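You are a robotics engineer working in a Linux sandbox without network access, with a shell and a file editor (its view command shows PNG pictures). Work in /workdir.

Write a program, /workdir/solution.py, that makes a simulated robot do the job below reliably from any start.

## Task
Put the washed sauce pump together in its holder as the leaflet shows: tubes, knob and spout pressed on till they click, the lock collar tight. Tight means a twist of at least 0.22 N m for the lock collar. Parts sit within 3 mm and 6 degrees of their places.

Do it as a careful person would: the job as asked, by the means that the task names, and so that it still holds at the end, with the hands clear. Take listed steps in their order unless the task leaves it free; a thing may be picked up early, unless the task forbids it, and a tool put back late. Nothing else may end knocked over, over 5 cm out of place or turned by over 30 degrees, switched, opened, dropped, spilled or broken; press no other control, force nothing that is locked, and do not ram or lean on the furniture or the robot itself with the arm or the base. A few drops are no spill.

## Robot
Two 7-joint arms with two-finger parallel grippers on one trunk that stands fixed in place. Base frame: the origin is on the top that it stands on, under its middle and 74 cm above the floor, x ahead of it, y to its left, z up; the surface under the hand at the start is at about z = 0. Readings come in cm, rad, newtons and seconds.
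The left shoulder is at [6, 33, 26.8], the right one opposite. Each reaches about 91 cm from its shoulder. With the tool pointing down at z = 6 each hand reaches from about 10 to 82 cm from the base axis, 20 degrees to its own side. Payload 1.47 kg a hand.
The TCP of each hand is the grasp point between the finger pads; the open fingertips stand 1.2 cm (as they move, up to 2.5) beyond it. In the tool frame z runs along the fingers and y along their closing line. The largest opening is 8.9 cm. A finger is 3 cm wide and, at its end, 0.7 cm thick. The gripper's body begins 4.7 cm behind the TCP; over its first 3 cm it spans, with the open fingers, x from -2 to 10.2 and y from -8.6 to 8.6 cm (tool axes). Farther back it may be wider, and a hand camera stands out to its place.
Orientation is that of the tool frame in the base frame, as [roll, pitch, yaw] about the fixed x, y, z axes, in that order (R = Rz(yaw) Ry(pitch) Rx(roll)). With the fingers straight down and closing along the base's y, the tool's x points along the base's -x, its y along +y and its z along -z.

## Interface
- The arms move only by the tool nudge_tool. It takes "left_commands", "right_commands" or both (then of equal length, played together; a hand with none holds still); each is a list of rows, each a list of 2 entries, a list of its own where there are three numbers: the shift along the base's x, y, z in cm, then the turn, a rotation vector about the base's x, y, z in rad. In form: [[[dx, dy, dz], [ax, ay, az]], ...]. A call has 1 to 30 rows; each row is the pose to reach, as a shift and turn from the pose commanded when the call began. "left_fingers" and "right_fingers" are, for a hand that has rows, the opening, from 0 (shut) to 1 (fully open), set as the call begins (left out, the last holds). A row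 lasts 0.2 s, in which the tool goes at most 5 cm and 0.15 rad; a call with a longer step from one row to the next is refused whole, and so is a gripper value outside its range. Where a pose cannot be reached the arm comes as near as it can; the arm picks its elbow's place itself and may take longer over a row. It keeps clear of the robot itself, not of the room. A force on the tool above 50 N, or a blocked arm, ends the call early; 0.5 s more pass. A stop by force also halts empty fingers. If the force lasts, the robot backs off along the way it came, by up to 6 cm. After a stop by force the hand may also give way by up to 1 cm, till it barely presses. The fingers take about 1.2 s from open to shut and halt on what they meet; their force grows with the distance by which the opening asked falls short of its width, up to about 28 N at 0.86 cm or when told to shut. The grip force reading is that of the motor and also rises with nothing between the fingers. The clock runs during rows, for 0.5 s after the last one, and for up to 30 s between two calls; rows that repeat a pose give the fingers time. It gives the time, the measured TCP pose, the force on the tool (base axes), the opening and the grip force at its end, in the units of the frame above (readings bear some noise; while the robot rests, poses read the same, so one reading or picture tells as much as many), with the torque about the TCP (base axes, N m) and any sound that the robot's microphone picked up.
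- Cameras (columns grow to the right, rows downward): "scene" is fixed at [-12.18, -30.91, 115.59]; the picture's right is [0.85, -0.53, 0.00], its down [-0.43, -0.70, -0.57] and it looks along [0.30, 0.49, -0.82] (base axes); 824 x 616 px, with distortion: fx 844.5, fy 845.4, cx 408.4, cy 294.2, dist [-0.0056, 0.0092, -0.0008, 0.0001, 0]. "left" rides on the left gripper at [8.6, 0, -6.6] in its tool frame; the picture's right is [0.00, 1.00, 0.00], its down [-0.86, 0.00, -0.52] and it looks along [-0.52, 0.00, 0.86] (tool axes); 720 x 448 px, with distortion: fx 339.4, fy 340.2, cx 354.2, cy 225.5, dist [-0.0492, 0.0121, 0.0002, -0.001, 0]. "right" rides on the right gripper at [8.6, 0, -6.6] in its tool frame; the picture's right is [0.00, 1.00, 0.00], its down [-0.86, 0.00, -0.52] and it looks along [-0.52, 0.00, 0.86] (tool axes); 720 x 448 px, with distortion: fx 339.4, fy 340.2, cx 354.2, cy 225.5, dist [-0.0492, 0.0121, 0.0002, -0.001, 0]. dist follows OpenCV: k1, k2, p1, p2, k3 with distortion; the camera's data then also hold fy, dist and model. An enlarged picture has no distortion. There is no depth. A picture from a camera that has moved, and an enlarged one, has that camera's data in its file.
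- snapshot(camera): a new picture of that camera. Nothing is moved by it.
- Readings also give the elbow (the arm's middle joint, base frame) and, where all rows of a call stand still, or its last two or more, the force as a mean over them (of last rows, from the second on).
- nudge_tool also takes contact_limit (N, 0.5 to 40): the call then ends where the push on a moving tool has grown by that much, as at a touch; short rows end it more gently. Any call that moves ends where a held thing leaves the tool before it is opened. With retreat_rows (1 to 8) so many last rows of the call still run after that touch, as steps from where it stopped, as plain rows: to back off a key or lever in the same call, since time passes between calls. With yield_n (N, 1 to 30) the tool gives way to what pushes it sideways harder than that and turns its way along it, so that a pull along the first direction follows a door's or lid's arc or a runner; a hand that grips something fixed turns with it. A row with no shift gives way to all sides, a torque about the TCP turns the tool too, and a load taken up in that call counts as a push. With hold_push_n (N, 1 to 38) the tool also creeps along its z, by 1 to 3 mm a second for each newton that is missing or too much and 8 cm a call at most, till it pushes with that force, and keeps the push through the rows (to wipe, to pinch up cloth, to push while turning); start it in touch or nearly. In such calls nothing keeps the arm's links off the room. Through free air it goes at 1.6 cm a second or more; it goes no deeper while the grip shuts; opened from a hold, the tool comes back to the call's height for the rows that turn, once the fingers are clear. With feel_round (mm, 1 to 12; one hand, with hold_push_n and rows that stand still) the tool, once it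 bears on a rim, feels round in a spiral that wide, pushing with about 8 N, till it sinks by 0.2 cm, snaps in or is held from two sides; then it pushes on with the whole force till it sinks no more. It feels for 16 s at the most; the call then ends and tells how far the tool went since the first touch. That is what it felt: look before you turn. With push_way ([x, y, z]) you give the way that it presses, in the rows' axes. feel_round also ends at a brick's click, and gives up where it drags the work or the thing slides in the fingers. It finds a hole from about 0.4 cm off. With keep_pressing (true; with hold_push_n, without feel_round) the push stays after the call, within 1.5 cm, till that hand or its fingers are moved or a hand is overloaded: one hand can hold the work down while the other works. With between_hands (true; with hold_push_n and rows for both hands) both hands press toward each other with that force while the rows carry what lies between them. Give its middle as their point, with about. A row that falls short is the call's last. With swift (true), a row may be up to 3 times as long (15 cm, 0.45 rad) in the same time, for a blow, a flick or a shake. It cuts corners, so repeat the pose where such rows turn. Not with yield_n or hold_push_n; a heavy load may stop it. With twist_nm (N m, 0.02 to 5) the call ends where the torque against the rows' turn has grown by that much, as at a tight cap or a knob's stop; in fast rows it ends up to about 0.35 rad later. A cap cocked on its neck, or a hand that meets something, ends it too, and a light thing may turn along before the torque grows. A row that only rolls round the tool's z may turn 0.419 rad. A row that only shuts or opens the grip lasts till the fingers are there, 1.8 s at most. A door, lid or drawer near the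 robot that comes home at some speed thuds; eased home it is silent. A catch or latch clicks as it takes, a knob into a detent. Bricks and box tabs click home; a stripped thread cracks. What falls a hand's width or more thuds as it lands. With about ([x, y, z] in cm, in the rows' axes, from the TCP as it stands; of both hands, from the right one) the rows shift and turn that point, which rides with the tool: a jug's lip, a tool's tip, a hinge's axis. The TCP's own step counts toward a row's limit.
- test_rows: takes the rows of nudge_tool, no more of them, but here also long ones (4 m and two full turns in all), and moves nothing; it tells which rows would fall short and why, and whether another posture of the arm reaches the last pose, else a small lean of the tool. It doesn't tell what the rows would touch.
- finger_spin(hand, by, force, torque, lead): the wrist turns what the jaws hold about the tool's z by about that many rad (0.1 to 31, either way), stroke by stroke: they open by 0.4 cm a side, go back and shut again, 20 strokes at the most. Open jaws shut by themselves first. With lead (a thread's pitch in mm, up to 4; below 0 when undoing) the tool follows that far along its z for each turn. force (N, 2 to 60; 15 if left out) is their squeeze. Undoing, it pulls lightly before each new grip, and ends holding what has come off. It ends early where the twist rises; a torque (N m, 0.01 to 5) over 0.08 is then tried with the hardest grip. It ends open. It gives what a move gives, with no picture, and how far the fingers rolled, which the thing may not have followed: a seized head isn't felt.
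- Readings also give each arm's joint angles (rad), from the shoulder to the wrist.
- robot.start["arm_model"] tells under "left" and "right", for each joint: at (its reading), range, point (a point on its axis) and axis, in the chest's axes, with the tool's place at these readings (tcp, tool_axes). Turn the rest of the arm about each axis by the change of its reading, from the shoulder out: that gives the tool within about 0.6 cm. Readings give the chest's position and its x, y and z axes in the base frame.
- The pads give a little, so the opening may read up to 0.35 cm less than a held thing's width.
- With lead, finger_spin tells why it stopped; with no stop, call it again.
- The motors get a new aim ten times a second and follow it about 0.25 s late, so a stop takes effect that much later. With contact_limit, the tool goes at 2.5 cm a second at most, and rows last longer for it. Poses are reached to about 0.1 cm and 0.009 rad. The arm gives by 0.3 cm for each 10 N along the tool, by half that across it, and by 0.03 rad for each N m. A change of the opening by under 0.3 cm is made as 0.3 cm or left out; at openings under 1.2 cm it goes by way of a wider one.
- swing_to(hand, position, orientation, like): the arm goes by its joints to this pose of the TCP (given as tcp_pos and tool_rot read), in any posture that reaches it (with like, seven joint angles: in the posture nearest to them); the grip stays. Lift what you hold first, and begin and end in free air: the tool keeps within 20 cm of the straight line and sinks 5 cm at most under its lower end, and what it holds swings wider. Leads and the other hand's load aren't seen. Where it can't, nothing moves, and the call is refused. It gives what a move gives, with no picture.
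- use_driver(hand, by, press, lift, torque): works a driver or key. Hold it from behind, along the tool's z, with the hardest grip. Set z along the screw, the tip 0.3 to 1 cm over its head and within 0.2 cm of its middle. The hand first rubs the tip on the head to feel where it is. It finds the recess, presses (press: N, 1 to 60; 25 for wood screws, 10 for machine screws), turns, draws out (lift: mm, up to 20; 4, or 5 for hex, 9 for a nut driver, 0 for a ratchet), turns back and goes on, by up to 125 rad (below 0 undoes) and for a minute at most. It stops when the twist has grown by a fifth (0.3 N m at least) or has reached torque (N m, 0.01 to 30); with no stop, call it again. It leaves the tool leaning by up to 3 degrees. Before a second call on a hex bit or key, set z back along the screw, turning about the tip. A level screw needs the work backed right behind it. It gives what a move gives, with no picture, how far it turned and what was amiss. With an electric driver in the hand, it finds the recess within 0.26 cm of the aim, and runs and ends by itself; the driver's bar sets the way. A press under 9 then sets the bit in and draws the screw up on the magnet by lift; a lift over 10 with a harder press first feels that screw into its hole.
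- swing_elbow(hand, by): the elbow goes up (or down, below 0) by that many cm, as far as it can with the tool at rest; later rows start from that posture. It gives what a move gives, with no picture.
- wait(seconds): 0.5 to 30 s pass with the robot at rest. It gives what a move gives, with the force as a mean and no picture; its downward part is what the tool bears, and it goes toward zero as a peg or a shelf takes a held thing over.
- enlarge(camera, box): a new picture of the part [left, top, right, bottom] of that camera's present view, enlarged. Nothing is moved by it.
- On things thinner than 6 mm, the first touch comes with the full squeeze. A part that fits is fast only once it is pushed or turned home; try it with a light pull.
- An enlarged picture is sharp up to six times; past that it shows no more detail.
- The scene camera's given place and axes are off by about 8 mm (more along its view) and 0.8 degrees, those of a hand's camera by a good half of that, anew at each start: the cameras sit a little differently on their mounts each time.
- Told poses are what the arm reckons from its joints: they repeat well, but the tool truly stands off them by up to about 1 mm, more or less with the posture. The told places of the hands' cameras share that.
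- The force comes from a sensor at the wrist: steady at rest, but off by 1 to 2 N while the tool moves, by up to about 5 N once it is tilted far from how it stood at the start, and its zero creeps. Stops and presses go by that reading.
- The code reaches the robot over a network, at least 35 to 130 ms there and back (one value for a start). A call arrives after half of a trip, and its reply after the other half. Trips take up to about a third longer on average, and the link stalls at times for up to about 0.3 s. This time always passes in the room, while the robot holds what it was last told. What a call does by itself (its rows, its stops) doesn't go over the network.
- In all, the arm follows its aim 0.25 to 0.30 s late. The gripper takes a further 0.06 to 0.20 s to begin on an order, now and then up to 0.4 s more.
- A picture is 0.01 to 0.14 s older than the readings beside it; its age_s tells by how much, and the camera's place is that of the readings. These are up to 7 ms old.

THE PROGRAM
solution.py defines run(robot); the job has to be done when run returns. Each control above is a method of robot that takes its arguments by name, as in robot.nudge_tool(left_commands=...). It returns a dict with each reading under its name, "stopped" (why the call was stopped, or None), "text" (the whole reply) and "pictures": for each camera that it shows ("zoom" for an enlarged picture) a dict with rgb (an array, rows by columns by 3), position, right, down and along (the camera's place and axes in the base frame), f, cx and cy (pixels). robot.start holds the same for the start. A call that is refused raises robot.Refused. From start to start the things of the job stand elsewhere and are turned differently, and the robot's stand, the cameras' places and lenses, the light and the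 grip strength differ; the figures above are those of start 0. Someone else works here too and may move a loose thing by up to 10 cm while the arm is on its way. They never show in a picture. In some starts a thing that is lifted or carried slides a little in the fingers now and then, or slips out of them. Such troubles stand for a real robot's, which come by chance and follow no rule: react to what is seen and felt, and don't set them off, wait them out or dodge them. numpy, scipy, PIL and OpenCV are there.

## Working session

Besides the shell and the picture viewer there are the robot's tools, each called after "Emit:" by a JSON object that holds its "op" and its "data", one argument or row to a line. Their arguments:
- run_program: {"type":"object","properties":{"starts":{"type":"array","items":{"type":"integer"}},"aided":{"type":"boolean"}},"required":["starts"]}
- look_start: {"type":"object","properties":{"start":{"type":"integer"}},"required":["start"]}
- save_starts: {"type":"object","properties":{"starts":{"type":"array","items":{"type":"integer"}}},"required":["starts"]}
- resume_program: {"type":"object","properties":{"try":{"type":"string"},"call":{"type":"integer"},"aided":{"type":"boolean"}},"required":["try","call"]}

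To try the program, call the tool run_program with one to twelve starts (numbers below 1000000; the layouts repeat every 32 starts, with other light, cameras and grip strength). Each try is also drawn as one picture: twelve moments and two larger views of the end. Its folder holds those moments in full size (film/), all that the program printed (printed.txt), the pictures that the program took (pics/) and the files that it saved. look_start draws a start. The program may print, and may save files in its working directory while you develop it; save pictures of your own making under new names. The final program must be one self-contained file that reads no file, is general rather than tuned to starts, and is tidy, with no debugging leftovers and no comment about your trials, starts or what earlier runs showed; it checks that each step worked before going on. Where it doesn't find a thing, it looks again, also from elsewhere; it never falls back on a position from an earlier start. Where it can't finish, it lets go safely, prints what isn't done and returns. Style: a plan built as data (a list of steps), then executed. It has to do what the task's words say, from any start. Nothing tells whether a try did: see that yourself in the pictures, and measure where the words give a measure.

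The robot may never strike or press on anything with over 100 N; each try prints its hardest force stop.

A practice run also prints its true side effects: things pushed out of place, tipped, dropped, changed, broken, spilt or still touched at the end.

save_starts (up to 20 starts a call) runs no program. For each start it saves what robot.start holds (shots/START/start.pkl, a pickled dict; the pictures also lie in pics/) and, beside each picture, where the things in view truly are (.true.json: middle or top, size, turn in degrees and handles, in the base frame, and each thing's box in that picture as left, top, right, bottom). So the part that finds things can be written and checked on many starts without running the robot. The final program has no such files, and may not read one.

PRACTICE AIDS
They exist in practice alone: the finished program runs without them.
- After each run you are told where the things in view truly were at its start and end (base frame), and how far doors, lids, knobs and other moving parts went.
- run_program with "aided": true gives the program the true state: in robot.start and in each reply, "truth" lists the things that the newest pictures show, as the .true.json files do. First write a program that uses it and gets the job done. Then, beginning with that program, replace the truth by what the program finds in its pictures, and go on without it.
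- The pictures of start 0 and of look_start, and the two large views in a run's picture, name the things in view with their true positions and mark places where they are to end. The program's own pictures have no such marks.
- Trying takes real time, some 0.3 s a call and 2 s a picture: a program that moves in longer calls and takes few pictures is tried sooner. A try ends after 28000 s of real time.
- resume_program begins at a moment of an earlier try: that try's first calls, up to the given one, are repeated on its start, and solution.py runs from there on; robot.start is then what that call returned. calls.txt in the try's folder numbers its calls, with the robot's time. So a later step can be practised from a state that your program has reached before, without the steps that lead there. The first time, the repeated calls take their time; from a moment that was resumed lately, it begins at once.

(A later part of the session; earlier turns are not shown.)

```bash
cd /workdir; cat src/f_handling.py
```

```text
# ---------------------------------------------------------------- taking and setting down

@dataclass
class Grasp:
    """A way to take a part: the tool's pose in the part's frame, the width held and the opening to come with."""
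    T: np.ndarray
    width: float
    opening: float


# How each part is held when it is built in: its width there, and the point (x, z) between the fingertips.
FITTING = {"ball": (1.3, 0, 0.25), "barrel": (3.6, 0, 8.0), "tube": (1.6, 0, 8.0), "spring": (2.5, 0, 3.2),
           "plunger": (1.0, 0, 7.2), "cover": (5.6, 2, 0.2), "collar": (4.7, 0, 0.5), "ring": (2.6, 0, 0.25),
           "knob": (3.8, 0, 1.1), "spout": (2.8, 0, 0.9)}
# Where a part can be held to be moved, the best place first: its width, and a point (x, z) between the pads.
HOLDS = {
    "ball": ((1.3, 0, 0.65),),
    "barrel": tuple((3.6, 0, z) for z in (9.2, 5.0, 4.0, 2.4, 0.9)),
    "tube": (*((1.6, 0, z) for z in (9.8, 5.0, 11.3, 3.5)), (2.8, 0, 1.0)),
    "spring": ((2.5, 0, 3.3), (2.5, 0, 2.25)),
    "plunger": (*((1.0, 0, z) for z in (7.5, 5.5, 4.0, 9.2, 2.5)), (2.9, 0, 0.7)),
    "cover": tuple((5.6, x, 0.6) for x in (0, 2, -2, 4, -4)),
    "collar": ((4.7, 0, 1.1), (4.7, 0, 0.5)),
    "ring": ((2.6, 0, 0.8),),
    "knob": ((3.8, 0, 2.0), (2.2, 0, 0.7)),
    "spout": ((2.8, 0, 2.0), (2.8, 0, 0.9)),
}
KEYED = ("cover", "spout")          # the parts that are not round
TWO_ENDED = ("spring", "ring")      # the parts that have no top and bottom
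SQUAT = ("ring", "collar", "knob", "spout")     # the parts that may be let go a little over the table
# The cover can also be pinched lengthwise, with a finger's corner in its big hole: middle (x) and width.
PINCHES = ((-4.87, 2.26), (2.87, 6.26))
# Where on the pad an anchor may lie (across, back from the tip), and what that costs.
PAD_SPOTS = ((0, 1.2, 0), (0, 0.7, 0.2), (0, 0.4, 0.4), (0.7, 0.7, 0.6), (-0.7, 0.7, 0.6), (0.8, 0.4, 1.0),
             (-0.8, 0.4, 1.0), (1.2, 0.3, 2.0), (-1.2, 0.3, 2.0))
# How far each finger opens, the margin round the gripper, and what that costs.
CLEARANCES = ((1.0, 1.2, 0), (0.9, 0.6, 0.4), (0.6, 0.4, 1.0), (0.35, 0.2, 2.5))
FREE_RANGE = ((-17, -34, 0), (17, 35, 2 * np.pi))       # where parts may be set down: x, y, yaw in the station's frame
# Toward the table's edge, the leaflet and the other job: the way, how far it is safe, and the cost of each cm beyond.
RIMS = (((0, 1), 25, 0.55), ((1, 0), 9, 0.15), ((0, -1), 24, 0.12))
CUP_OPENINGS = (2.1, 1.75, 1.4)       # the fingers shut in these stages as their corners sink into the rack's cup
SLIDES = tuple(itertools.product((0, 1.2, 2.4), (-0.2, 0, 0.2)))      # how a part may have slid down and tipped
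STEEPEST = np.radians(64)
EASY = 2.6          # a grasp that costs less has room to spare
SQUEEZE = 1.0       # so far under a part's width the fingers are told to shut
SHOVE = 6.0         # so far a part is pushed where no grasp fits
BY_A_BASE = 11.0    # a part that lies nearer to an arm's axis leaves the hand little room
EMPTY_FLOOR = 12.0  # the empty hand crosses the table no lower than this


def end_for_end(kind):
    return turned(pose(), [0, np.pi, 0], SHAPES[kind].middle)


def pinches(middle, width):
    """Tool poses in the cover's frame that put the fingers' corners into its thickness, on its centre line."""
    pitches = np.radians([22, 30, 40, 50, -22, -30, -40, -50])
    axes = downward(np.array([-np.pi / 2, np.pi / 2]))[:, None] @ rotation(np.outer(pitches, [0, 1, 0]))
    corners = np.c_[-1.6 * np.sign(pitches), 0 * pitches, 0 * pitches + tip(width)]
    aside = (0.6 / np.tan(2 * pitches) * [[1], [-1]])[..., None] * [0, 1, 0]
    return pose((middle, 0, 0.17) + aside - (axes @ corners[..., None])[..., 0], axes).reshape(-1, 4, 4)


def cup_pinches(rim):
    """Tool poses that hold the fingers' corners just over a cup's rim, where they can sink deepest into it."""
    pitches = np.array([0.7, 0.55, -0.55])
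    corners = np.c_[-1.5 * np.sign(pitches), 0 * pitches, 0 * pitches + tip(CUP_OPENINGS[0])]
    aside = np.c_[-0.8 * np.sign(pitches) * np.cos(2 * pitches), 0 * pitches, 0 * pitches - 0.6]
    tools = pose(aside, rotation(np.outer(pitches, [0, 1, 0]))) @ pose(-corners)
    return (pose(rim, downward(ROUND))[:, None] @ tools).reshape(-1, 4, 4)


def fouls(shape, grasps, width):
    """For grasps, whether the fingers would shut on or beside an edge that stands out beyond the width."""
    x, y, z = np.abs(apply(inverse(grasps), shape.creases[:, 0]) - (tip(width) - 3) * UP).T
    return ((x < 1.75) & (y > width / 2 + 0.1) & (y < width / 2 + 1.7) & (z < 3.3)).any(0)


@functools.cache
def grasp_tables(kind, fitting):
    """The ways to hold a part: for each, the width held, tool poses in the part's frame and their costs."""
    if fitting and kind != "ball":
        (width, x, z), yaws = FITTING[kind], ROUND[:1] if kind in KEYED else ROUND
        return [(width, pose((x, 0, z + tip(width)), downward(yaws)), 0 * yaws)]
    yaws = ROUND[::12] if kind == "cover" else ROUND
    axes = (downward(yaws)[:, None] @ rotation(np.outer(ROUND, [0, 1, 0]))).reshape(-1, 3, 3)
    tables = {}
    for (rank, (width, x, z)), (across, back, cost) in itertools.product(enumerate(HOLDS[kind]), PAD_SPOTS):
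        grasps = pose((x, 0, z) - axes @ (across, 0, tip(width) - back), axes)
        grasps = grasps[~fouls(SHAPES[kind], grasps, width) & (back < 0.5 or kind != "ball")]
        grasps = np.r_[grasps, end_for_end(kind) @ grasps] if kind in TWO_ENDED else grasps
        tables.setdefault(width, []).append((grasps, np.full(len(grasps), 0.1 * rank + cost)))
    return ([(width, *map(np.concatenate, zip(*found))) for width, found in tables.items()]
            + [(width, pinches(middle, width), 1.0) for middle, width in PINCHES if kind == "cover"])


def levelled(part):
    """The pose of a round part spun about its own axis so that its y axis is level."""
    if part.kind == "ball":
        return pose(part.middle - part.shape.middle)
    if part.kind in KEYED:
        return part.T
    T = part.T @ end_for_end(part.kind) if part.kind in TWO_ENDED and lean(part.T) > 2 else part.T
    axis = T[:3, 2]
    return pose(T[:3, 3], rotation(tipping(UP, axis)) @ spin(azimuth(axis) if 0.4 < lean(T) < 2.7 else 0.0))


def is_upright(part):
    return lean(levelled(part)) < 0.06


def lift_needed(tools, hand):
    """For tool poses, how much higher the gripper has to be to stay over the table; endless if it leans too far."""
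    fingers, body = ((tools[..., 2, :3] @ corners_of(points).T).min(-1) + tools[..., 2, 3]
                     for points in (hand.fingers, hand.body))
    steep = (np.pi - lean(tools) < STEEPEST) & (np.abs(tools[..., 2, 1]) < 0.55)
    return np.where(steep, np.maximum(0.14 - fingers, 0.8 - body).clip(0), np.inf)


def landings(kind, grasps, width):
    """For grasps, the best way to set the part down, upright if that can be: its cost, its pose at
    the origin, and how far over the table it has to be let go."""
    ways = rests(kind)
    costs = np.where(lean(ways) < 0.1, 0, 3 + 4 * lean(ways))
    if kind in TWO_ENDED:
        ways, costs = np.r_[ways, ways @ end_for_end(kind)], np.r_[costs, costs]
    spins = np.pi / 2 - azimuth(grasps[:, :3, 1]) + [[0], [np.pi]]
    ways = (ways[:, None, None] @ pose(axes=spin(spins * (kind not in KEYED)))).reshape(2 * len(ways), -1, 4, 4)
    tools = ways @ grasps
    lifts = lift_needed(tools, Hand(width))
    costs = (np.repeat(costs, 2)[:, None] + 1.5 * (np.pi - lean(tools)) + 3 * np.abs(tools[..., 2, 1])
             + 1.2 * lifts + (lifts > 0))
    costs[lifts > (1.7 if kind in SQUAT else 0)] = np.inf
    best = costs.argmin(0), np.arange(len(grasps))
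    return costs[best], ways[best], lifts[best]


def alike(tools, tool):
    return np.linalg.norm((tools - tool) * [2, 2, 2, 1], axis=(-2, -1)) < 1.5


def clear_grasps(part, fitting, obstacles, failed):
    """The grasps that the gripper has room for, each after its cost; tool poses like the failed ones cost more."""
    own, others, found = Relief([part]), Relief(obstacles), []
    for width, grasps, costs in grasp_tables(part.kind, fitting):
        tools, shut = part.T @ grasps, Hand(width)
        costs = costs + 1.5 * (np.pi - lean(tools)) + 6 * np.abs(tools[:, 2, 1])
        costs += sum(3 * alike(tools, tool) for tool in failed)
        keep = np.flatnonzero(lift_needed(tools, shut) == 0)
        keep = keep[shut.clears(others, tools[keep], 0.1)]
        keep = keep[part.shape.depth(apply(grasps[keep], shut.fingers)).max(1, initial=0) < 0.07]
        if len(keep) and not fitting:
            costs[keep] += landings(part.kind, grasps[keep], width)[0]
            keep = keep[costs[keep] < np.inf]
        for gap, margin, cost in CLEARANCES:
            hand = Hand(width + 2 * gap)
            fits = hand.clears(others, tools[keep], margin)
            fits[fits] = hand.clears(own, tools[keep[fits]], 0.2)
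            found += [(costs[k] + cost, Grasp(grasps[k], width, width + 2 * gap)) for k in keep[fits]]
            keep = keep[~fits]
    return found


def clear_shoves(part, obstacles, count=8000):
    """Ways to push a part toward open ground with the shut fingers: cost, and the first and last tool pose."""
    others, hand, points, ways = Relief(obstacles), Hand(0.0), part.points(0.3), spin(ROUND)[:, :, 0]
    lanes = points + steps(0, SHOVE, 0.5)[:, None, None] * ways[:, None, None]
    free = np.flatnonzero(others.gap(lanes, 0.1).min(1) > min(0, others.gap(points, 0.1)) - 0.15)
    if not len(free):
        return []
    chosen, aims = RANDOM.choice(free, count), RANDOM.choice(points, count) - 0.5 * UP
    room, rear, ways = others.distance(lanes[:, -1]).min(1)[chosen], (points @ ways.T).min(0)[chosen], ways[chosen]
    tilts = rotation(RANDOM.normal(0, 0.45, (count, 3)) * [1, 1, 0])
    tools = pose(axes=tilts @ downward(RANDOM.uniform(0, 2 * np.pi, count)))
    corners = apply(tools, corners_of(hand.fingers))
    behind = np.sum(aims * ways, 1) - rear + RANDOM.uniform(0.8, 3, count)
    tools = shifted(tools, aims - behind[:, None] * ways - corners[np.arange(count), corners[..., 2].argmin(1)])
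    costs = (0.5 * (5 - room).clip(0) + 1.5 * (np.pi - lean(tools)) + aims[:, 2] - points[:, 2].min()
             + 2 * np.abs(np.cross(aims - part.middle, ways)[:, 2]) / part.shape.reach)
    keep = np.flatnonzero(lift_needed(shifted(tools, -0.1 * UP), hand) == 0)
    for along in steps(0, SHOVE + 1.5, 0.6):
        keep = keep[hand.clears(others, shifted(tools[keep], along * ways[keep]), 0.3)]
    keep = keep[hand.clears(Relief([part]), tools[keep], 0.3)]
    return [(costs[k], (tools[k], shifted(tools[k], (SHOVE + 1.5) * ways[k]))) for k in keep]


class Handler:
    """Takes parts up and sets them down."""

    def __init__(self, scene):
        self.scene, self.rig = scene, scene.rig
        self.holding = None         # the name of the part in the hand
        self.failed = []            # the tool poses of grasps that have not worked
        self.spared = []            # where the parts lie for which room is being made

    @property
    def arm(self):
        return self.rig.working

    # -- planning

    def reachable(self, options, tool_of, relief):
        """Those of the options (cost, choice) whose tool pose the arm reaches, the cheapest first."""
        options = sorted(options, key=lambda option: option[0])
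        for first in range(0, len(options), 120):
            tools = np.array([tool_of(choice) for _, choice in options[first:first + 120]])
            costs = self.arm.approaches(tools, relief)[0]
            yield from sorted(((cost + 0.5 * effort, choice) for (cost, choice), effort in zip(options[first:], costs)
                               if effort < np.inf), key=lambda option: option[0])

    def remoteness(self, spots):
        """How awkward it is for the working hand and for the left one, which builds, to be at these spots."""
        strains = [0.3 * (np.abs(arm.distance(spots) - 41) - 13).clip(0) for arm in {self.arm, self.rig.left}]
        return sum(strains) + 0.2 * (24 - self.rig.right.distance(spots)).clip(0)

    def exposure(self, part, spots):
        """How risky it is to carry a part to these spots: far, over tall things, or to the rim of the job's room."""
        arm, places = self.arm, local(self.scene.station.T, spots)[:, :2]
        start, ends = arm.polar(pose(part.middle[None], downward(0.0))), arm.polar(pose(spots, downward(0.0)))
        ways = np.array([arm.from_polar(start + share * (ends - start))[:, :3, 3] for share in steps(0, 1, 0.08)])
        return (0.015 * np.linalg.norm(spots - part.middle, axis=1)
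                + 0.2 * Relief(self.scene.things(without=part)).top(ways, 5.0).max(0)
                + sum(cost * (places @ way - bound).clip(0) for way, bound, cost in RIMS))

    def suits_right_arm(self, part):
        """Whether a part lies too near the left arm's base or too far from it, where the right arm may get at it."""
        left, right = (arm.distance(part.middle) for arm in self.rig.arms)
        return self.arm is self.rig.left and not REACH[0] < left < REACH[1] and REACH[0] < right < REACH[1] + 10

    def grasps(self, part, fitting, obstacles):
        part.T = levelled(part)
        found = clear_grasps(part, fitting, obstacles, self.failed)
        if found and any(arm.distance(part.middle) < BY_A_BASE for arm in self.rig.arms):
            found = self.straddling(part, found, Relief(obstacles + self.scene.bases()))
        return self.reachable(found, lambda grasp: part.T @ grasp.T, Relief(obstacles + [part]))

    def straddling(self, part, found, relief):
        """Grasps beside an arm's base, where those are best for which wide open fingers come down clear of it."""
        tools = np.array([part.T @ grasp.T for _, grasp in found])
        fits = Hand(WIDEST).clears(Relief(self.scene.bases("berth")), tools, 0.2)
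        for opening in steps(2.0, WIDEST, 1.2):
            fits[fits] = Hand(opening).clears(relief, tools[fits], 0.2)
        return [(cost, Grasp(grasp.T, grasp.width, WIDEST)) if clear else (cost + 5, grasp)
                for (cost, grasp), clear in zip(found, fits)]

    def cheapest(self, part, fitting, obstacles):
        return next(self.grasps(part, fitting, obstacles), (np.inf,))[0]

    def shoves(self, part):
        others = self.scene.things(without=part) + self.scene.bases("berth")
        shoves = [(cost + self.remoteness(ends[1][:3, 3]), ends) for cost, ends in clear_shoves(part, others)]
        return self.reachable(shoves, lambda ends: ends[0], Relief(others))

    def free_places(self, part, grasp):
        """Poses for a part at free spots of the table where the arm can set it down with this grasp."""
        scene = self.scene
        things = scene.things(without=part) + scene.pump() + scene.bases()
        relief, (_, (resting,), (lift,)) = Relief(things), landings(part.kind, grasp.T[None], grasp.width)
        resting = shifted(resting, -Thing(part.kind, resting).middle * [1, 1, 0])
        marks = RANDOM.uniform(*FREE_RANGE, (4000, 3))
        places = scene.station.T @ pose(marks * [1, 1, 0], spin(marks[:, 2])) @ resting
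        outlines, spots = apply(places, scatter(part.shape.skin(0.3), 24)), places[:, :3, 3]
        room = relief.distance(outlines).min(1)
        costs = (0.5 * (6 - room).clip(0) + 0.15 * (17 - np.linalg.norm(marks[:, :2], axis=1)).clip(0)
                 + sum(0.5 * (20 - np.linalg.norm(spots - spared, axis=1)).clip(0) for spared in self.spared)
                 + self.remoteness(spots) + self.exposure(part, spots) + RANDOM.uniform(0, 0.7, len(room)))
        fits = (room > 1.8) & (largest(np.abs(local(scene.station.T, outlines)) - (*WORK_ROOM, 99)).min(1) > 0.5)
        fits[fits] = Hand(grasp.width + 1.6).clears(relief, shifted(places[fits] @ grasp.T, (lift + 0.3) * UP), 0.8)
        return (place for _, place in self.reachable(zip(costs[fits], places[fits]),
                                                     lambda place: shifted(place @ grasp.T, lift * UP), relief))

    def good_places(self, part, grasp):
        """The free places, first those from which the part is easy to take for building in or for standing up."""
        obstacles, poor = self.scene.things(without=part) + self.scene.pump(), []
        for place in itertools.islice(self.free_places(part, grasp), 30):
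            moved = Thing(part.kind, place)
            cost = self.cheapest(moved, is_upright(moved), obstacles) - EASY * (not is_upright(moved))
            if cost < EASY:
                yield place
            else:
                poor.append((cost, place))
        yield from (place for _, place in sorted(poor, key=lambda option: option[0]))

    def lookout(self, tool, opening, relief):
        """A pose drawn back from a grasp, from which the hand's camera sees the part."""
        hand, above = Hand(opening), shifted(tool, 2.5 * UP)
        for rise in (0, 2, 4, 6):
            lookout = shifted(above, rise * UP - 4 * tool[:3, 2])
            way = pose(np.linspace(above[:3, 3], lookout[:3, 3], 8)[1:], tool[:3, :3])
            if hand.clears(relief, way, 0.2).all():
                return lookout
        return shifted(tool, 6.5 * UP)

    def is_handy(self, name):
        """Whether a part stands upright and can be taken as it is built in, beside the pump as it will then be."""
        scene, part = self.scene, self.scene.parts[name]
        if not is_upright(part) or scene.lying_on(part) or scene.crowds_the_foot(part):
            return False
        others = scene.things(without=part)
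        cost = self.cheapest(part, True, others + scene.pump(before=name))
        return cost < EASY or cost < self.cheapest(part, False, others) + 0.5

    def neighbours(self, part, waiting):
        """The names of the loose parts near this one, the nearest first."""
        apart = {name: np.linalg.norm(self.scene.parts[name].middle - part.middle) - self.scene.parts[name].shape.reach
                 for name in self.scene.loose() if name not in waiting}
        return sorted((name for name in apart if apart[name] < part.shape.reach + 8), key=apart.get)

    def in_the_way(self, part, waiting):
        """The names of the loose parts that keep the gripper from this one."""
        near = {name: self.scene.parts[name] for name in self.neighbours(part, waiting)}
        fixed = [thing for thing in self.scene.things(without=part) if thing not in near.values()]
        for _, grasp in self.grasps(part, False, fixed):
            hand, tools = Hand(grasp.opening), (part.T @ grasp.T)[None]
            return [name for name in near if not hand.clears(Relief([near[name]]), tools, 0.6)[0]]
        return []

    # -- moves

    def approach(self, part, fitting):
        """Goes to the lookout of the best grasp that works, and gives that grasp or None."""
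        relief, tried = Relief(self.scene.things()), []
        for _, grasp in itertools.islice(self.grasps(part, fitting, self.scene.things(without=part)), 400):
            tool = part.T @ grasp.T
            if len(tried) < 15 and not any(alike(tool, other) for other in tried):
                tried.append(tool)
                if ((fitting or next(self.free_places(part, grasp), None) is not None)
                        and self.arm.go(self.lookout(tool, grasp.opening, relief), relief,
                                        [shifted(tool, 2.5 * UP), tool], EMPTY_FLOOR, grasp.opening)):
                    return grasp
        return None

    def take(self, name, fitting):
        """Takes a part up, as it is built in or to move it; False if there is no grasp for it."""
        arm, scene, part = self.arm, self.scene, self.scene.parts[name]
        grasp = self.approach(part, fitting)
        if not grasp:
            return False
        self.failed.append(part.T @ grasp.T)
        scene.look_closely(name)
        tool = part.T @ grasp.T
        if not arm.move(shifted(tool, 2.5 * UP), contact_limit=4):
            arm.settle(shifted(tool, 2.5 * UP))
            arm.sink(tool, 0.4, 4)
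        reached = np.linalg.norm(arm.tool[:3, 3] - tool[:3, 3]) < 0.3
        if reached:
            arm.fingers(grasp.width - SQUEEZE)
        if not reached or abs(arm.width - grasp.width) > 0.3:
            arm.fingers(grasp.opening)
            arm.rise(3)
            scene.lose(name)
            raise Trouble(f"the fingers did not {'shut on' if reached else 'reach'} the {part.kind}")
        self.failed.pop()
        self.note_held(name, grasp.T)
        if fitting:
            scene.measure_load(scene.picture(arm.held.points(1.0)), [0.3, 0.12, 0.02, 0.005, 0.01, 0.05])
        arm.rise(2.5)
        return True

    def note_held(self, name, grasp):
        """Notes a part as being in the hand, squared up between the fingers as in the grasp (a pose in its frame)."""
        arm, part = self.arm, self.scene.parts.pop(name)
        held = inverse(arm.tool) @ part.T
        held[:3, :3] = rotation([1, 0, 1] * turn_between(held, inverse(grasp))) @ held[:3, :3]
        held[1, 3] = inverse(grasp)[1, 3]
        if part.kind == "ball":
            held = pose(Thing("ball", held).middle * [1, 0, 1], downward(0.0)) @ pose(-part.shape.middle)
        arm.load, arm.load_width, self.holding = Thing(part.kind, held), arm.width, name
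        del self.scene.unfound[name]

    def go_over_cup(self, ball):
        """Takes the fingers' corners over the cup, with the ball between them; False if that cannot be done."""
        arm, scene, relief = self.arm, self.scene, Relief(self.scene.things())
        rim = apply(scene.station.T, CUP)[0]
        tools = cup_pinches(rim)
        tools = tools[Hand(CUP_OPENINGS[0]).clears(relief, tools, 0.4)]
        costs = 10 * np.abs(np.cross(tools[:, :3, 1], ball.middle - rim)[:, 2]).clip(0.15) - 5 * tools[:, 2, 0]
        options = self.reachable(zip(costs, tools), lambda tool: shifted(tool, -1.5 * UP), relief)
        for _, tool in itertools.islice(options, 10):
            if arm.go(shifted(tool, 4 * UP), relief, [shifted(tool, -1.5 * UP)], 0.0, 4.0):
                view, station = scene.picture(rim + 2 * circle(2, 1)), Thing("station", scene.station.T)
                fit(station, [view], [0.2, 0.2, 0, 0, 0, 0], 0.3, scene.parts.values(), pivot=rim)
                fit(ball, [view], [0.5, 0.5, 0, 0, 0, 0], 0.5, [station])
                over = shifted(tool, (station.T - scene.station.T)[:3, 3])
                arm.fingers(CUP_OPENINGS[0])
                arm.move(over)
                arm.settle(over)
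                return True
        return False

    def fish_out(self, name):
        """Takes a ball up from the rack's cup, which is too narrow for more than the fingers' corners.

        Each time that the fingers shut over the ball they roll it toward the cup's middle, where they can take it."""
        arm, ball = self.arm, self.scene.parts[name]
        ball.T = pose((*ball.middle[:2], RACK))
        arm.rise(EMPTY_FLOOR - arm.aim[2, 3])
        for _ in range(8):
            if not self.go_over_cup(ball):
                return False
            arm.tare()
            arm.sink(shifted(arm.aim, -1.6 * UP), 0.15, 2)
            for opening in (*CUP_OPENINGS[1:], 0.2):
                arm.push(3.5, 0.8, 0.1)
                arm.fingers(opening)
            arm.sink(shifted(arm.aim, 2.5 * UP), 0.25, 20)
            if arm.width > 0.9:
                ball.T = pose((*apply(self.scene.station.T, CUP)[0, :2], RACK + 2.5))
                self.note_held(name, inverse(ball.T) @ arm.tool)
                return True
        self.scene.lose(name)
        raise Trouble("the fingers did not get the ball out of the cup")

    def let_go(self, gap):
        """Opens the fingers by so much a side."""
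        arm = self.arm
        self.scene.parts[self.holding] = arm.held
        arm.load = self.holding = None
        arm.fingers(arm.load_width + 2 * gap)

    def set_down(self):
        """Sets the part in the hand down on a free spot."""
        arm, scene, name = self.arm, self.scene, self.holding
        grasp, relief = Grasp(inverse(arm.load.T), arm.width, arm.width), Relief(scene.things())
        lift = landings(arm.load.kind, grasp.T[None], grasp.width)[2][0]
        for place in itertools.islice(self.good_places(arm.held, grasp), 8):
            tool = shifted(place @ grasp.T, lift * UP)
            if arm.go(shifted(tool, 3 * UP), relief, [tool]):
                break
        else:
            raise Trouble(f"no free place was found for the {arm.load.kind}")
        view = scene.picture(arm.held.points(1.0))
        if not scene.measure_load(view, [0.15, 0.05, 0.3, 0.01, 0.08, 0.02]):
            scene.measure_load(view, [0.4, 0.05, 0.6, 0.01, 0.12, 0.05], SLIDES, 0.45)
        tool = shifted(place @ inverse(arm.load.T), lift * UP)
        arm.move(shifted(tool, 1.2 * UP), contact_limit=4)
        arm.sink(shifted(tool, -0.8 * UP), 0.2, 2.5)
        self.let_go(0.8)
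        scene.parts[name].T = place
        lookout = self.lookout(arm.aim, arm.width, Relief(scene.things()))
        arm.travel(arm.line(arm.aim, shifted(arm.aim, 2.5 * UP), lookout))
        scene.look_closely(name)

    def shove(self, name):
        """Pushes a part along the table with the shut fingers; False if there is no room for that."""
        arm, scene = self.arm, self.scene
        for _, (start, end) in itertools.islice(self.shoves(scene.parts[name]), 12):
            if arm.go(shifted(start, 4 * UP), Relief(scene.things()), [start, end], EMPTY_FLOOR, 0.0):
                if not arm.sink(start, 0.4, 4):
                    arm.sink(end, 0.3, 7)
                    arm.move(shifted(arm.aim, 0.5 * unit((start - end)[:3, 3])))
                arm.rise(4)
                scene.lose(name)
                return True
        return False

    def work_with(self, arm):
        """Parks the other arm and brings this one out, with its camera fitted."""
        scene = self.scene
        if not self.rig.other(arm).park():
            raise Trouble(f"the {self.rig.other(arm).side} arm could not be parked")
        self.rig.working = arm
        if arm.parked:
            arm.parked = False
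            arm.swing(arm.present_polar(), Relief(scene.things()))
            if not arm.calibrated and (views := scene.tour(SURVEY)):
                scene.fit_mount(views)

    def move_aside(self, name, waiting=()):
        """Moves a part to a free spot and stands it up there.

        Where no grasp fits, it makes room, has the right arm do it, or pushes the part."""
        scene, part = self.scene, self.scene.parts[name]
        self.spared = [scene.parts[other].middle for other in waiting if other in scene.parts]
        blockers = [other for other in scene.lying_on(part) if other not in waiting]
        if not blockers and (self.fish_out(name) if scene.lies_in_cup(part) else self.take(name, False)):
            return self.set_down()
        blockers = blockers or self.in_the_way(part, (name, *waiting))
        if not blockers and self.suits_right_arm(part):
            self.work_with(self.rig.right)
            self.move_aside(name, waiting)
            return self.work_with(self.rig.left)
        if not blockers and not self.shove(name):
            blockers = self.neighbours(part, (name, *waiting))
            if not blockers:
                raise Trouble(f"no grasp was found for the {part.kind}")
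        return self.move_aside(blockers[0], (*waiting, name)) if blockers else None

    def locate(self, name):
        """Makes sure that the table is known and this part is found on it."""
        scene = self.scene
        if scene.stale:
            scene.take_stock(scene.tour(SURVEY))
        if name not in scene.parts and "cover" in scene.loose() and scene.parts["cover"].middle[2] > 0.6:
            self.move_aside("cover")
            scene.take_stock(scene.tour(SURVEY))
        if name not in scene.parts:
            scene.take_stock(scene.tour(SECOND_SURVEY))
        if name not in scene.parts:
            scene.stale = True
            raise Trouble(f"the {kind_of(name)} was not found")

    def make_handy(self, name):
        for _ in range(6):
            self.locate(name)
            if self.is_handy(name):
                return
            self.move_aside(name)
        raise Trouble(f"the {kind_of(name)} could not be laid ready")

    def empty_hand(self):
        """After a trouble: notes a part that has left the fingers, or sets down one that is still in them."""
        arm = self.arm
        if arm.load_gone:
            self.scene.lose(self.holding)
            arm.load = self.holding = None
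            arm.rise(3)
        elif arm.load:
            self.set_down()
```

```bash
cd /workdir; cat src/g_building.py src/h_plan.py
```

```text
# ---------------------------------------------------------------- building

WORK_YAW = -np.pi / 2       # parts are built in with the hand's camera on this side of the station
TRIES = 8
# What is added to the aim (x, y in the station's frame) at each try to set a part on.
NUDGES = ((0, 0), (0, 0), (0, 0.15), (0, 0), (0, -0.15), (0.15, 0), (0, 0), (-0.15, 0))
# How far each guide may stand aside at its lower end, and how far it may lean.
PLAY = {"foot": (0.2, 0.004), "barrel": (0.15, 0.02), "tube": (0.15, 0.02), "plunger": (0.15, 0.04)}
HARDEST = 47.0              # N: the hardest press
FLANGED = ("barrel", "tube")        # the parts that the fingertips press by a flange
INNER = ("ball", "spring", "plunger")       # the parts that go into their guide, not over it
OFF_DISTANCE = 0.14         # so far the barrel's top may be off its distance from the tube for the cover to go on
ASKEW = (0.055, 0.085)      # so far the spout may point aside: as it is put on, and after it has been turned
STROKE = 0.9                # the hand turns the collar from so far on one side of WORK_YAW to the other
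LAST_STROKE = 0.3           # the same for the strokes that tighten it
# N m: the twist at which the collar begins to seat, the least that is accepted, and the one aimed at.
SNUG, ENOUGH, TIGHT = 0.11, 0.27, 0.33


@dataclass(frozen=True)
class Step:
    """A step of the job.  Heights are those of the part over its seat."""
    part: str
    action: str             # the method of Builder that does it
    onto: tuple = ()        # what guides the part on its way down, each with the height at which they meet
    home: float = 0.0       # below this height it is on, and may be let go or pressed or screwed home
    peek: tuple = (0, 0, 0)     # how far aside (in tool axes) it is held while its place is looked at
    firm: float = 9.0       # N: so hard it may be pushed on a rim to slide in
    rests_on: str = ""      # a hidden part that it must be felt to come down on

    def __str__(self):
        return f"{self.action.replace('_', ' ')} ({self.part})"

    @property
    def clear(self):
        """The height from which the part is lowered."""
        return self.onto[0][1] + 3


class Builder:
    """Carries out the steps of the plan."""

    def __init__(self, robot):
        self.rig = Rig(robot)
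        self.scene = Scene(self.rig)
        self.handler = Handler(self.scene)
        self.done, self.misses = set(), Counter()
        self.trim = np.zeros(3)     # what is added to the aim while a part is lowered

    @property
    def arm(self):
        return self.rig.working

    def has_done(self, step):
        return step in self.done and (step.part in self.scene.built or not step.onto)

    def carry_out(self, step):
        """Tries a step; False if it has not worked."""
        self.done.discard(step)
        try:
            self.handler.empty_hand()
            if self.arm is self.rig.right:
                self.handler.work_with(self.rig.left)
            getattr(self, step.action)(step)
            self.done.add(step)
        except Trouble as trouble:
            print(f"{step}: {trouble}")
        return step in self.done

    def withdraw(self):
        """Lets go of anything that is still held, and lifts the hand clear."""
        arm = self.arm
        for action in (self.handler.empty_hand, self.put_down_here, lambda: arm.fingers(arm.width + 0.8),
                       lambda: arm.rise(GATE - arm.tool[2, 3])):
            try:
                action()
            except Trouble as trouble:
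                print(f"withdraw: {trouble}")

    def put_down_here(self):
        if self.arm.load and not self.arm.load_gone:
            self.arm.sink(shifted(self.arm.aim, -(self.arm.held.points(0.5)[:, 2].min() + 0.5) * UP), 0.3, 3)
            self.handler.let_go(0.8)
        self.arm.load = None

    # -- getting ready

    def survey(self, _):
        """Parks the right hand, and finds the holder, the rack, the leaflet and the parts."""
        scene = self.scene
        found = scene.find_station()
        self.rig.right.park()
        if not found:
            self.arm.go(turned(shifted(self.arm.aim, 2 * UP), 0.5 * UP, self.arm.aim[:3, 3]), Relief([]), floor=GATE)
            raise Trouble("the holder was not seen")
        views = scene.tour(SURVEY)
        if len(views) < 4 or not scene.calibrate(views):
            raise Trouble("the holder does not fit the pictures")
        scene.take_stock(views)

    def clear_foot(self, _):
        """Moves away what lies on the foot or stands too near it."""
        scene = self.scene
        for name in WANTED:
            for _ in range(TRIES):
                self.handler.locate(name)
                if not scene.crowds_the_foot(scene.parts[name]):
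                    break
                self.handler.move_aside(name)
            else:
                raise Trouble(f"the {kind_of(name)} could not be moved away")

    def lay_ready(self, step):
        self.handler.make_handy(step.part)

    # -- bringing a part to its place

    def height(self, step):
        return self.arm.held.T[2, 3] - self.scene.seat(step.part)[2, 3]

    def tool_for(self, step, height):
        """The tool pose at which the part in the hand stands upright so far over its seat."""
        seat, load = shifted(self.scene.seat(step.part), height * UP), self.arm.load
        if load.kind not in KEYED:
            seat[:3, :3] = self.scene.foot.T[:3, :3] @ spin(azimuth(downward(WORK_YAW) @ load.T[:3, 0]))
        return seat @ inverse(load.T)

    def aside(self, name, z):
        """How far from its place a guide stands at a height over the table."""
        if name == "foot":
            return np.zeros(3)
        part = self.scene.parts[name]
        along = min(z - part.T[2, 3], part.shape.solids[-1].high[2])
        return (part.T[:3, 3] + along * part.T[:3, 2] - self.scene.seat(name)[:3, 3]) * [1, 1, 0]

    def way(self, step, height):
        """The tool pose at which the part in the hand is in line with its guides, so far over its seat."""
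        scene, tool = self.scene, self.tool_for(step, height)
        (first, _), (last, mouth) = step.onto[0], step.onto[-1]
        a, b = (self.aside(name, scene.seat(step.part)[2, 3] + height) for name in (first, last))
        share = ramp(height - mouth, 0.3, 1.5)
        if first != last:
            p, q = (scene.seat(name)[:3, 3] * [1, 1, 0] for name in (first, last))
            tool = turned(tool, np.cross(q - p, b - a) / ((q - p) @ (q - p) + 0.01), share * p + (1 - share) * q)
        return shifted(tool, share * a + (1 - share) * b + self.trim)

    def measure_guide(self, name, view, leans=(0.0,)):
        """Fits the foot or a part that is built in to a picture, from these leans along the foot."""
        scene, (shift, tilt) = self.scene, PLAY[name]
        thing = scene.foot if name == "foot" else scene.parts[name]
        seen, others = Thing(thing.kind, thing.T), scene.things(without=thing)
        others += [self.arm.held] if self.arm.load else []
        starts = turned(thing.T, np.outer(leans, scene.foot.T[:3, 0]), thing.T[:3, 3])
        slack = [shift, shift, 0.01, tilt, tilt, 0.01]
        if fit_from(starts, seen, [view], slack, shift + 8 * tilt, others, pivot=thing.T[:3, 3]) > 0.3:
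            thing.T = pose(seen.T[:3, 3] * [1, 1, 0], spin(azimuth(seen.T[:3, 0]))) if name == "foot" else seen.T

    def line_up(self, step):
        """Brings the part over its place by a picture of both."""
        arm, scene = self.arm, self.scene
        over = self.tool_for(step, step.clear)
        peek = over @ pose(step.peek)
        if np.linalg.norm((arm.aim - over)[:2, 3]) < 1 and np.linalg.norm(turn_between(arm.aim, over)) < 0.2:
            arm.travel(arm.line(arm.aim, shifted(arm.aim, (peek - arm.aim)[2, 3] * UP), peek))
        elif not arm.go(peek, Relief(scene.things()), [over, self.tool_for(step, 0)]):
            raise Trouble("the arm found no way to the pump")
        rims = [scene.seat(step.part if name == "foot" else name)[:3, 3] * [1, 1, 0] + 2 * circle(2, 1)
                + (scene.seat(step.part)[2, 3] + mouth - 1.5) * UP for name, mouth in step.onto]
        view = scene.picture(arm.held.points(1.0), *rims)
        if not (scene.measure_load(view, [0.05, 0.03, 0.4, 0.005, 0.02, 0.02])
                or scene.measure_load(view, [0.5, 0.05, 0.8, 0.01, 0.15, 0.1])):
            raise Trouble(f"the {arm.load.kind} does not sit in the fingers as it should")
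        for name, _ in step.onto:
            self.measure_guide(name, view)
        start = self.way(step, step.clear - 0.2)
        arm.travel(arm.line(arm.aim, shifted(start, (arm.aim - start)[2, 3] * UP), start))
        arm.tare()

    def clicked(self):
        """Whether a snap was heard since the part was taken."""
        return any("snap" in sound for sound in self.rig.heard)

    def off_the_rim(self, step):
        """The way that leads a part off the rim on which it stands, as the torque tells where the two touch."""
        arm, scene = self.arm, self.scene
        guide, _ = min(step.onto, key=lambda met: abs(met[1] - self.height(step)))
        axis, z = scene.seat(step.part if guide == "foot" else guide)[:3, 3], arm.held.T[2, 3]
        lever = ((z - arm.tool[2, 3]) * arm.force + 100 * np.cross(UP, arm.torque)) / max(arm.force[2], 1)
        way = unit((arm.tool[:3, 3] + lever - axis - self.aside(guide, z)) * [1, 1, 0])
        return -way if arm.load.kind in INNER else way

    def lower(self, step, end):
        """Lowers the part along its way to the height end or to where it rests; False if it stays on a rim."""
        arm, rims = self.arm, 0
        nudge, stops = self.trim.copy(), [mouth + over for _, mouth in step.onto for over in (1.9, 1.1, 0.45)] + [end]
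        for _ in range(len(stops) + 14):
            stop = next((stop for stop in stops if stop < self.height(step) - 0.25), end)
            path = [self.way(step, height) for height in steps(self.height(step), stop, 0.25)[1:]]
            if not arm.run(path, contact_limit=3):
                if stop == end:
                    return True
                self.trim += ((arm.aim @ arm.load.T - arm.held.T)[:3, 3] + nudge - self.trim) * [0.6, 0.6, 0]
                continue
            touch = arm.tool[:3, 3]
            if self.height(step) > step.home:
                arm.push(step.firm, 0.25, 0.12)
            if self.height(step) <= step.home:
                return True
            stuck = arm.tool[2, 3] > touch[2] - 0.15
            given = 0.12 * self.off_the_rim(step) if stuck else (arm.tool[:3, 3] - touch) * [1, 1, 0]
            nudge, self.trim, rims = nudge + given, self.trim + given, rims + stuck
            if rims > 3 or np.linalg.norm(nudge) > 0.45:
                break
            if stuck:
                arm.move(self.way(step, self.height(step) + 0.9))
        return False

    def set_on(self, step, end=-0.8):
        """Takes the part and brings it down onto its place, unless it is there already."""
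        arm, scene = self.arm, self.scene
        if step.part in scene.built:
            return None
        self.handler.make_handy(step.part)
        if not self.handler.take(step.part, True):
            self.handler.move_aside(step.part)
            raise Trouble("the arm found no way to the part")
        self.rig.heard.clear()
        try:
            for _ in range(3):
                self.trim = scene.foot.T[:3, :2] @ NUDGES[self.misses[step] % len(NUDGES)]
                self.line_up(step)
                if self.lower(step, end):
                    return None
                self.misses[step] += 1
            raise Trouble("it would not go on")
        except Trouble:
            if np.linalg.norm((arm.held.T - scene.seat(step.part))[:2, 3]) > 1:
                raise
            if not arm.load_gone:
                self.lift_off(step)
                raise
        self.leave(step)
        return self.check(step, step.home)

    def lift_off(self, step):
        self.arm.rise(step.clear - step.peek[2] - self.height(step))

    def let_go(self, step, gap):
        """Opens the fingers, and notes the part as standing on its place."""
        if self.arm.load:
            place, seat = self.arm.held.T[:2, 3], self.scene.seat(step.part)
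            if step.action != "drop_in":
                seat[:2, 3] = place
            self.handler.let_go(gap)
            self.scene.parts[step.part].T = seat
            self.scene.built.add(step.part)

    def leave(self, step):
        """Lets go of the part on its place, and lifts the hand over the pump."""
        self.let_go(step, 0.6)
        top = max(self.scene.parts[name].points(0.5)[:, 2].max() for name in self.scene.built)
        self.arm.rise(max(top, 6) + 4 - self.arm.aim[2, 3])

    def seen(self, step, high=0.0):
        """Whether pictures show a part on its place, or no more than `high` over it; notes how it sits."""
        arm, scene, part = self.arm, self.scene, self.scene.parts[step.part]
        place = part.T
        for turn, slack in ((STROKE, 0.15), (-2 * STROKE, 0.3), (0, 0.5)):
            view = scene.picture(part.points(1.0))
            for height in np.arange(0, high + 0.1, 0.4):
                part.T = shifted(place, height * UP)
                fit_swivelled(part, [view], slack * np.array([1, 1, 0.13, 0.07, 0.07, 0.2]), slack + 0.05,
                              scene.things(without=part))
                score, sight = scene.shown(part, [view])
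                part.T = shifted(part.T, -height * UP) if score > 0.4 else place
                if score > 0.4 or sight < 0.18:
                    return True
            arm.travel(arm.line(arm.aim, turned(shifted(arm.aim, 1.5 * UP), turn * UP, arm.aim[:3, 3])))
        return False

    def check(self, step, high=0.0):
        if not self.seen(step, high):
            self.scene.lose(step.part)
            raise Trouble("it is not seen on its place")

    # -- the ways to build a part in

    def drop_in(self, step):
        """Holds the part into its place as far as the fingers allow, and lets it go."""
        self.set_on(step, end=step.home - 0.1)
        self.leave(step)
        self.check(step)

    def slide_on(self, step):
        """Slides the part down its guides till it rests."""
        self.set_on(step)
        if self.arm.load and self.height(step) < -0.55 and step.rests_on:
            self.lift_off(step)
            self.scene.lose(step.rests_on)
            raise Trouble(f"the {step.rests_on} was not felt under it")
        if self.arm.load and self.height(step) > 0.15:
            self.arm.push(8, self.height(step), 0.15)
            self.arm.relax()
        if self.arm.load and self.height(step) > 0.45:
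            self.lift_off(step)
            self.misses[step] += 1
            raise Trouble("it did not go all the way down")
        self.leave(step)
        self.check(step)

    def bridge(self, step):
        """Slides on a part that joins the barrel to the tube."""
        if step.part not in self.scene.built:
            self.true_up()
        self.slide_on(step)

    def true_up(self):
        """Stands the barrel, which can lean a little on its snap, so that its top is at its distance from the tube."""
        arm, scene, width = self.arm, self.scene, FITTING["barrel"][0]
        barrel, foot, (across, along, _) = scene.parts["barrel"], scene.seat("barrel")[:3, 3], scene.foot.T[:3, :3].T
        top = foot + barrel.shape.solids[0].high[2] * UP
        grip = pose(top + (tip(width) - 0.8) * UP, scene.foot.T[:3, :3] @ downward(WORK_YAW))
        for _ in range(4):
            if not arm.go(shifted(grip, 4.5 * UP), Relief(scene.things()), [grip], EMPTY_FLOOR, width + 1.6):
                raise Trouble("the arm found no way to the pump")
            view = scene.picture(barrel.points(1.0), scene.parts["tube"].points(1.0))
            self.measure_guide("tube", view)
            self.measure_guide("barrel", view, steps(-0.06, 0.06, 0.03))
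            error = (self.aside("barrel", top[2]) - self.aside("tube", top[2])) @ along
            if abs(error) < OFF_DISTANCE:
                return
            if not arm.sink(shifted(grip, self.aside("barrel", top[2])), 0.4, 4):
                arm.fingers(width - SQUEEZE)
                leans = steps(0, error / (top - foot)[2], 0.006)[1:]
                arm.run([turned(arm.aim, part * across, foot) for part in leans], contact_limit=6)
                arm.fingers(width + 1.6)
            arm.rise(4.5)

    def press_on(self, step):
        """Presses a part home till it clicks: in the grip as hard as that holds, and else from on top."""
        self.set_on(step)
        if self.arm.load and not self.clicked():
            self.arm.push(HARDEST if step.part in FLANGED else 12, 2.0, 0.2)
            self.arm.relax()
        self.leave(step)
        if not self.clicked():
            self.press_from_above(step)
        if not self.clicked():
            self.check(step, step.home)
            raise Trouble("it did not click")
        self.seen(step)

    def press_from_above(self, step):
        """Presses on a part's top with the fingertips."""
        arm, part, opening = self.arm, self.scene.parts[step.part], 2.6 * (step.part == "barrel")
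        top = pose(apply(part.T, part.shape.solids[0].high[2] * UP[None])[0] + tip(opening) * UP,
                   self.scene.foot.T[:3, :3] @ downward(WORK_YAW))
        over = shifted(top, (step.home + 0.6) * UP)
        arm.fingers(opening)
        arm.travel(arm.line(arm.aim, shifted(top, (arm.aim - top)[2, 3] * UP), over))
        arm.settle(over)
        arm.tare()
        arm.sink(shifted(arm.aim, -(step.home + 1.1) * UP), 0.2, 3)
        arm.push(HARDEST, 2.0, 0.2)
        arm.relax()
        self.leave(step)
        arm.fingers(5)

    def askew(self, step):
        """By how much a part that is built in is seen to be turned from how the leaflet shows it."""
        if not self.seen(step):
            raise Trouble("it is not seen on its place")
        return wrap(azimuth(self.scene.parts[step.part].T[:3, 0]) - azimuth(self.scene.seat(step.part)[:3, 0]))

    def swivel(self, step):
        """Turns a part that is built in about its own axis, until it points the right way."""
        arm, seat = self.arm, self.scene.seat(step.part)
        (width, (grasp,), _), = grasp_tables(step.part, True)
        for allowed in np.linspace(*ASKEW, 6):
            askew = self.askew(step)
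            if abs(askew) < allowed:
                return
            grip = turned(seat @ grasp, askew * UP, seat[:3, 3])
            arm.fingers(width + 1.2)
            arm.travel(arm.line(arm.aim, shifted(grip, (arm.aim - grip)[2, 3] * UP)))
            if not arm.sink(grip, 0.4, 4):
                arm.fingers(width - SQUEEZE)
                arm.run([turned(grip, turn * UP, seat[:3, 3]) for turn in steps(0, -askew, 0.015)[1:]], twist_nm=0.2)
                arm.fingers(width + 1.2)
            self.leave(step)
        raise Trouble("it does not point the right way")

    def screw_on(self, step):
        """Sets the collar on the thread and turns it, stroke by stroke, until it is tight."""
        arm = self.arm
        self.set_on(step)
        if arm.load:
            arm.push(2.0, 0.3, 0.1)
            self.turn(apply(arm.tool, arm.load.T[None, :3, 3] * [1, 0, 1])[0], STROKE, 0.05)
            self.let_go(step, 0.4)
        else:
            arm.fingers(FITTING["collar"][0] + 1.6)
        tight = self.wind(step)
        self.leave(step)
        if not tight:
            self.check(step, step.home)
            raise Trouble("it did not get tight")

    def wind(self, step):
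        """Turns the collar in long strokes while it runs freely, then in short ones; whether it has got tight."""
        arm, width, seat = self.arm, FITTING["collar"][0], self.scene.seat(step.part)[:3, 3]
        snug, twists = False, []
        for _ in range(28):
            yaw = WORK_YAW + (LAST_STROKE if snug else STROKE)
            grip = pose(seat + 2.9 * UP, self.scene.foot.T[:3, :3] @ downward(yaw))
            arm.travel(arm.line(arm.aim, shifted(grip, (arm.aim - grip)[2, 3] * UP), grip))
            arm.tare()
            arm.fingers(width - SQUEEZE)
            if abs(arm.width - width) > 0.4:
                arm.fingers(width + 0.8)
                return False
            if snug:
                twists.append(self.tighten(seat))
                snug = twists[-1] > SNUG + 0.03
            else:
                snug = self.turn(seat, 2 * STROKE, 0.12) or arm.torque[2] > SNUG
            arm.fingers(width + 0.8)
            if max(twists, default=0) > TIGHT or sum(twist > ENOUGH for twist in twists) > 1:
                print(f"{step}: tight at a twist of {max(twists):.2f} N m")
                return True
        return False

    def turn(self, axis, angle, drop):
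        """Turns the hand clockwise about the upright through a point; gives the reason if it was stopped."""
        arm = self.arm
        return arm.run([shifted(turned(arm.aim, -part * angle * UP, axis), -part * drop * UP)
                        for part in steps(0, 1, 0.061 / angle)[1:]], twist_nm=SNUG + 0.02)

    def tighten(self, axis):
        """Turns the hand on in small steps until the collar is tight; gives the greatest twist."""
        arm, greatest = self.arm, 0.0
        for _ in range(round(2 * LAST_STROKE / 0.025)):
            stopped = arm.run([turned(arm.aim, -part * 0.025 * UP, axis) for part in (0.5, 1)])
            greatest = max(greatest, arm.torque[2])
            if stopped or greatest > TIGHT:
                break
        return greatest


# ---------------------------------------------------------------- the job

PLAN = [
    Step("the table", "survey"),
    Step("the foot", "clear_foot"),
    Step("ball 1", "drop_in", onto=(("foot", 1.45),), home=1.5),
    Step("ball 2", "drop_in", onto=(("foot", 1.45),), home=1.5),
    *(Step(name, "lay_ready") for name in ("cover", "barrel", "plunger", "spring", "tube", "collar", "ring 1", "ring 2",
                                           "knob", "spout")),
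    Step("barrel", "press_on", onto=(("foot", 1.5),), home=1.2, peek=(-1.5, 0, 0)),
    Step("tube", "press_on", onto=(("foot", 1.5),), home=1.2, peek=(0, 3, 0)),
    Step("spring", "drop_in", onto=(("barrel", 8.4),), home=5.5, firm=2.0),
    Step("plunger", "slide_on", onto=(("barrel", 3.9),), home=2.0, firm=5.0, rests_on="spring"),
    Step("cover", "bridge", onto=(("tube", 4.1), ("barrel", 2.0)), home=1.0, peek=(-5, 0, -3)),
    Step("collar", "screw_on", onto=(("plunger", 5.9), ("barrel", 1.1)), home=0.95, peek=(-1, 0, -1)),
    Step("ring 1", "slide_on", onto=(("plunger", 5.6),), home=2.0),
    Step("ring 2", "slide_on", onto=(("plunger", 4.4),), home=2.0),
    Step("knob", "press_on", onto=(("plunger", 1.15),), home=0.7),
    Step("spout", "press_on", onto=(("tube", 1.35),), home=0.8, peek=(0, 3.5, 0)),
    Step("spout", "swivel"),
]


def run(robot):
    builder, troubles = Builder(robot), Counter()
    while (left := [step for step in PLAN if not builder.has_done(step)]) and troubles[left[0]] < TRIES:
        troubles[left[0]] += not builder.carry_out(left[0])
    builder.withdraw()
    print("not done: " + ", ".join(map(str, left)) if left else "the pump is put together")
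```

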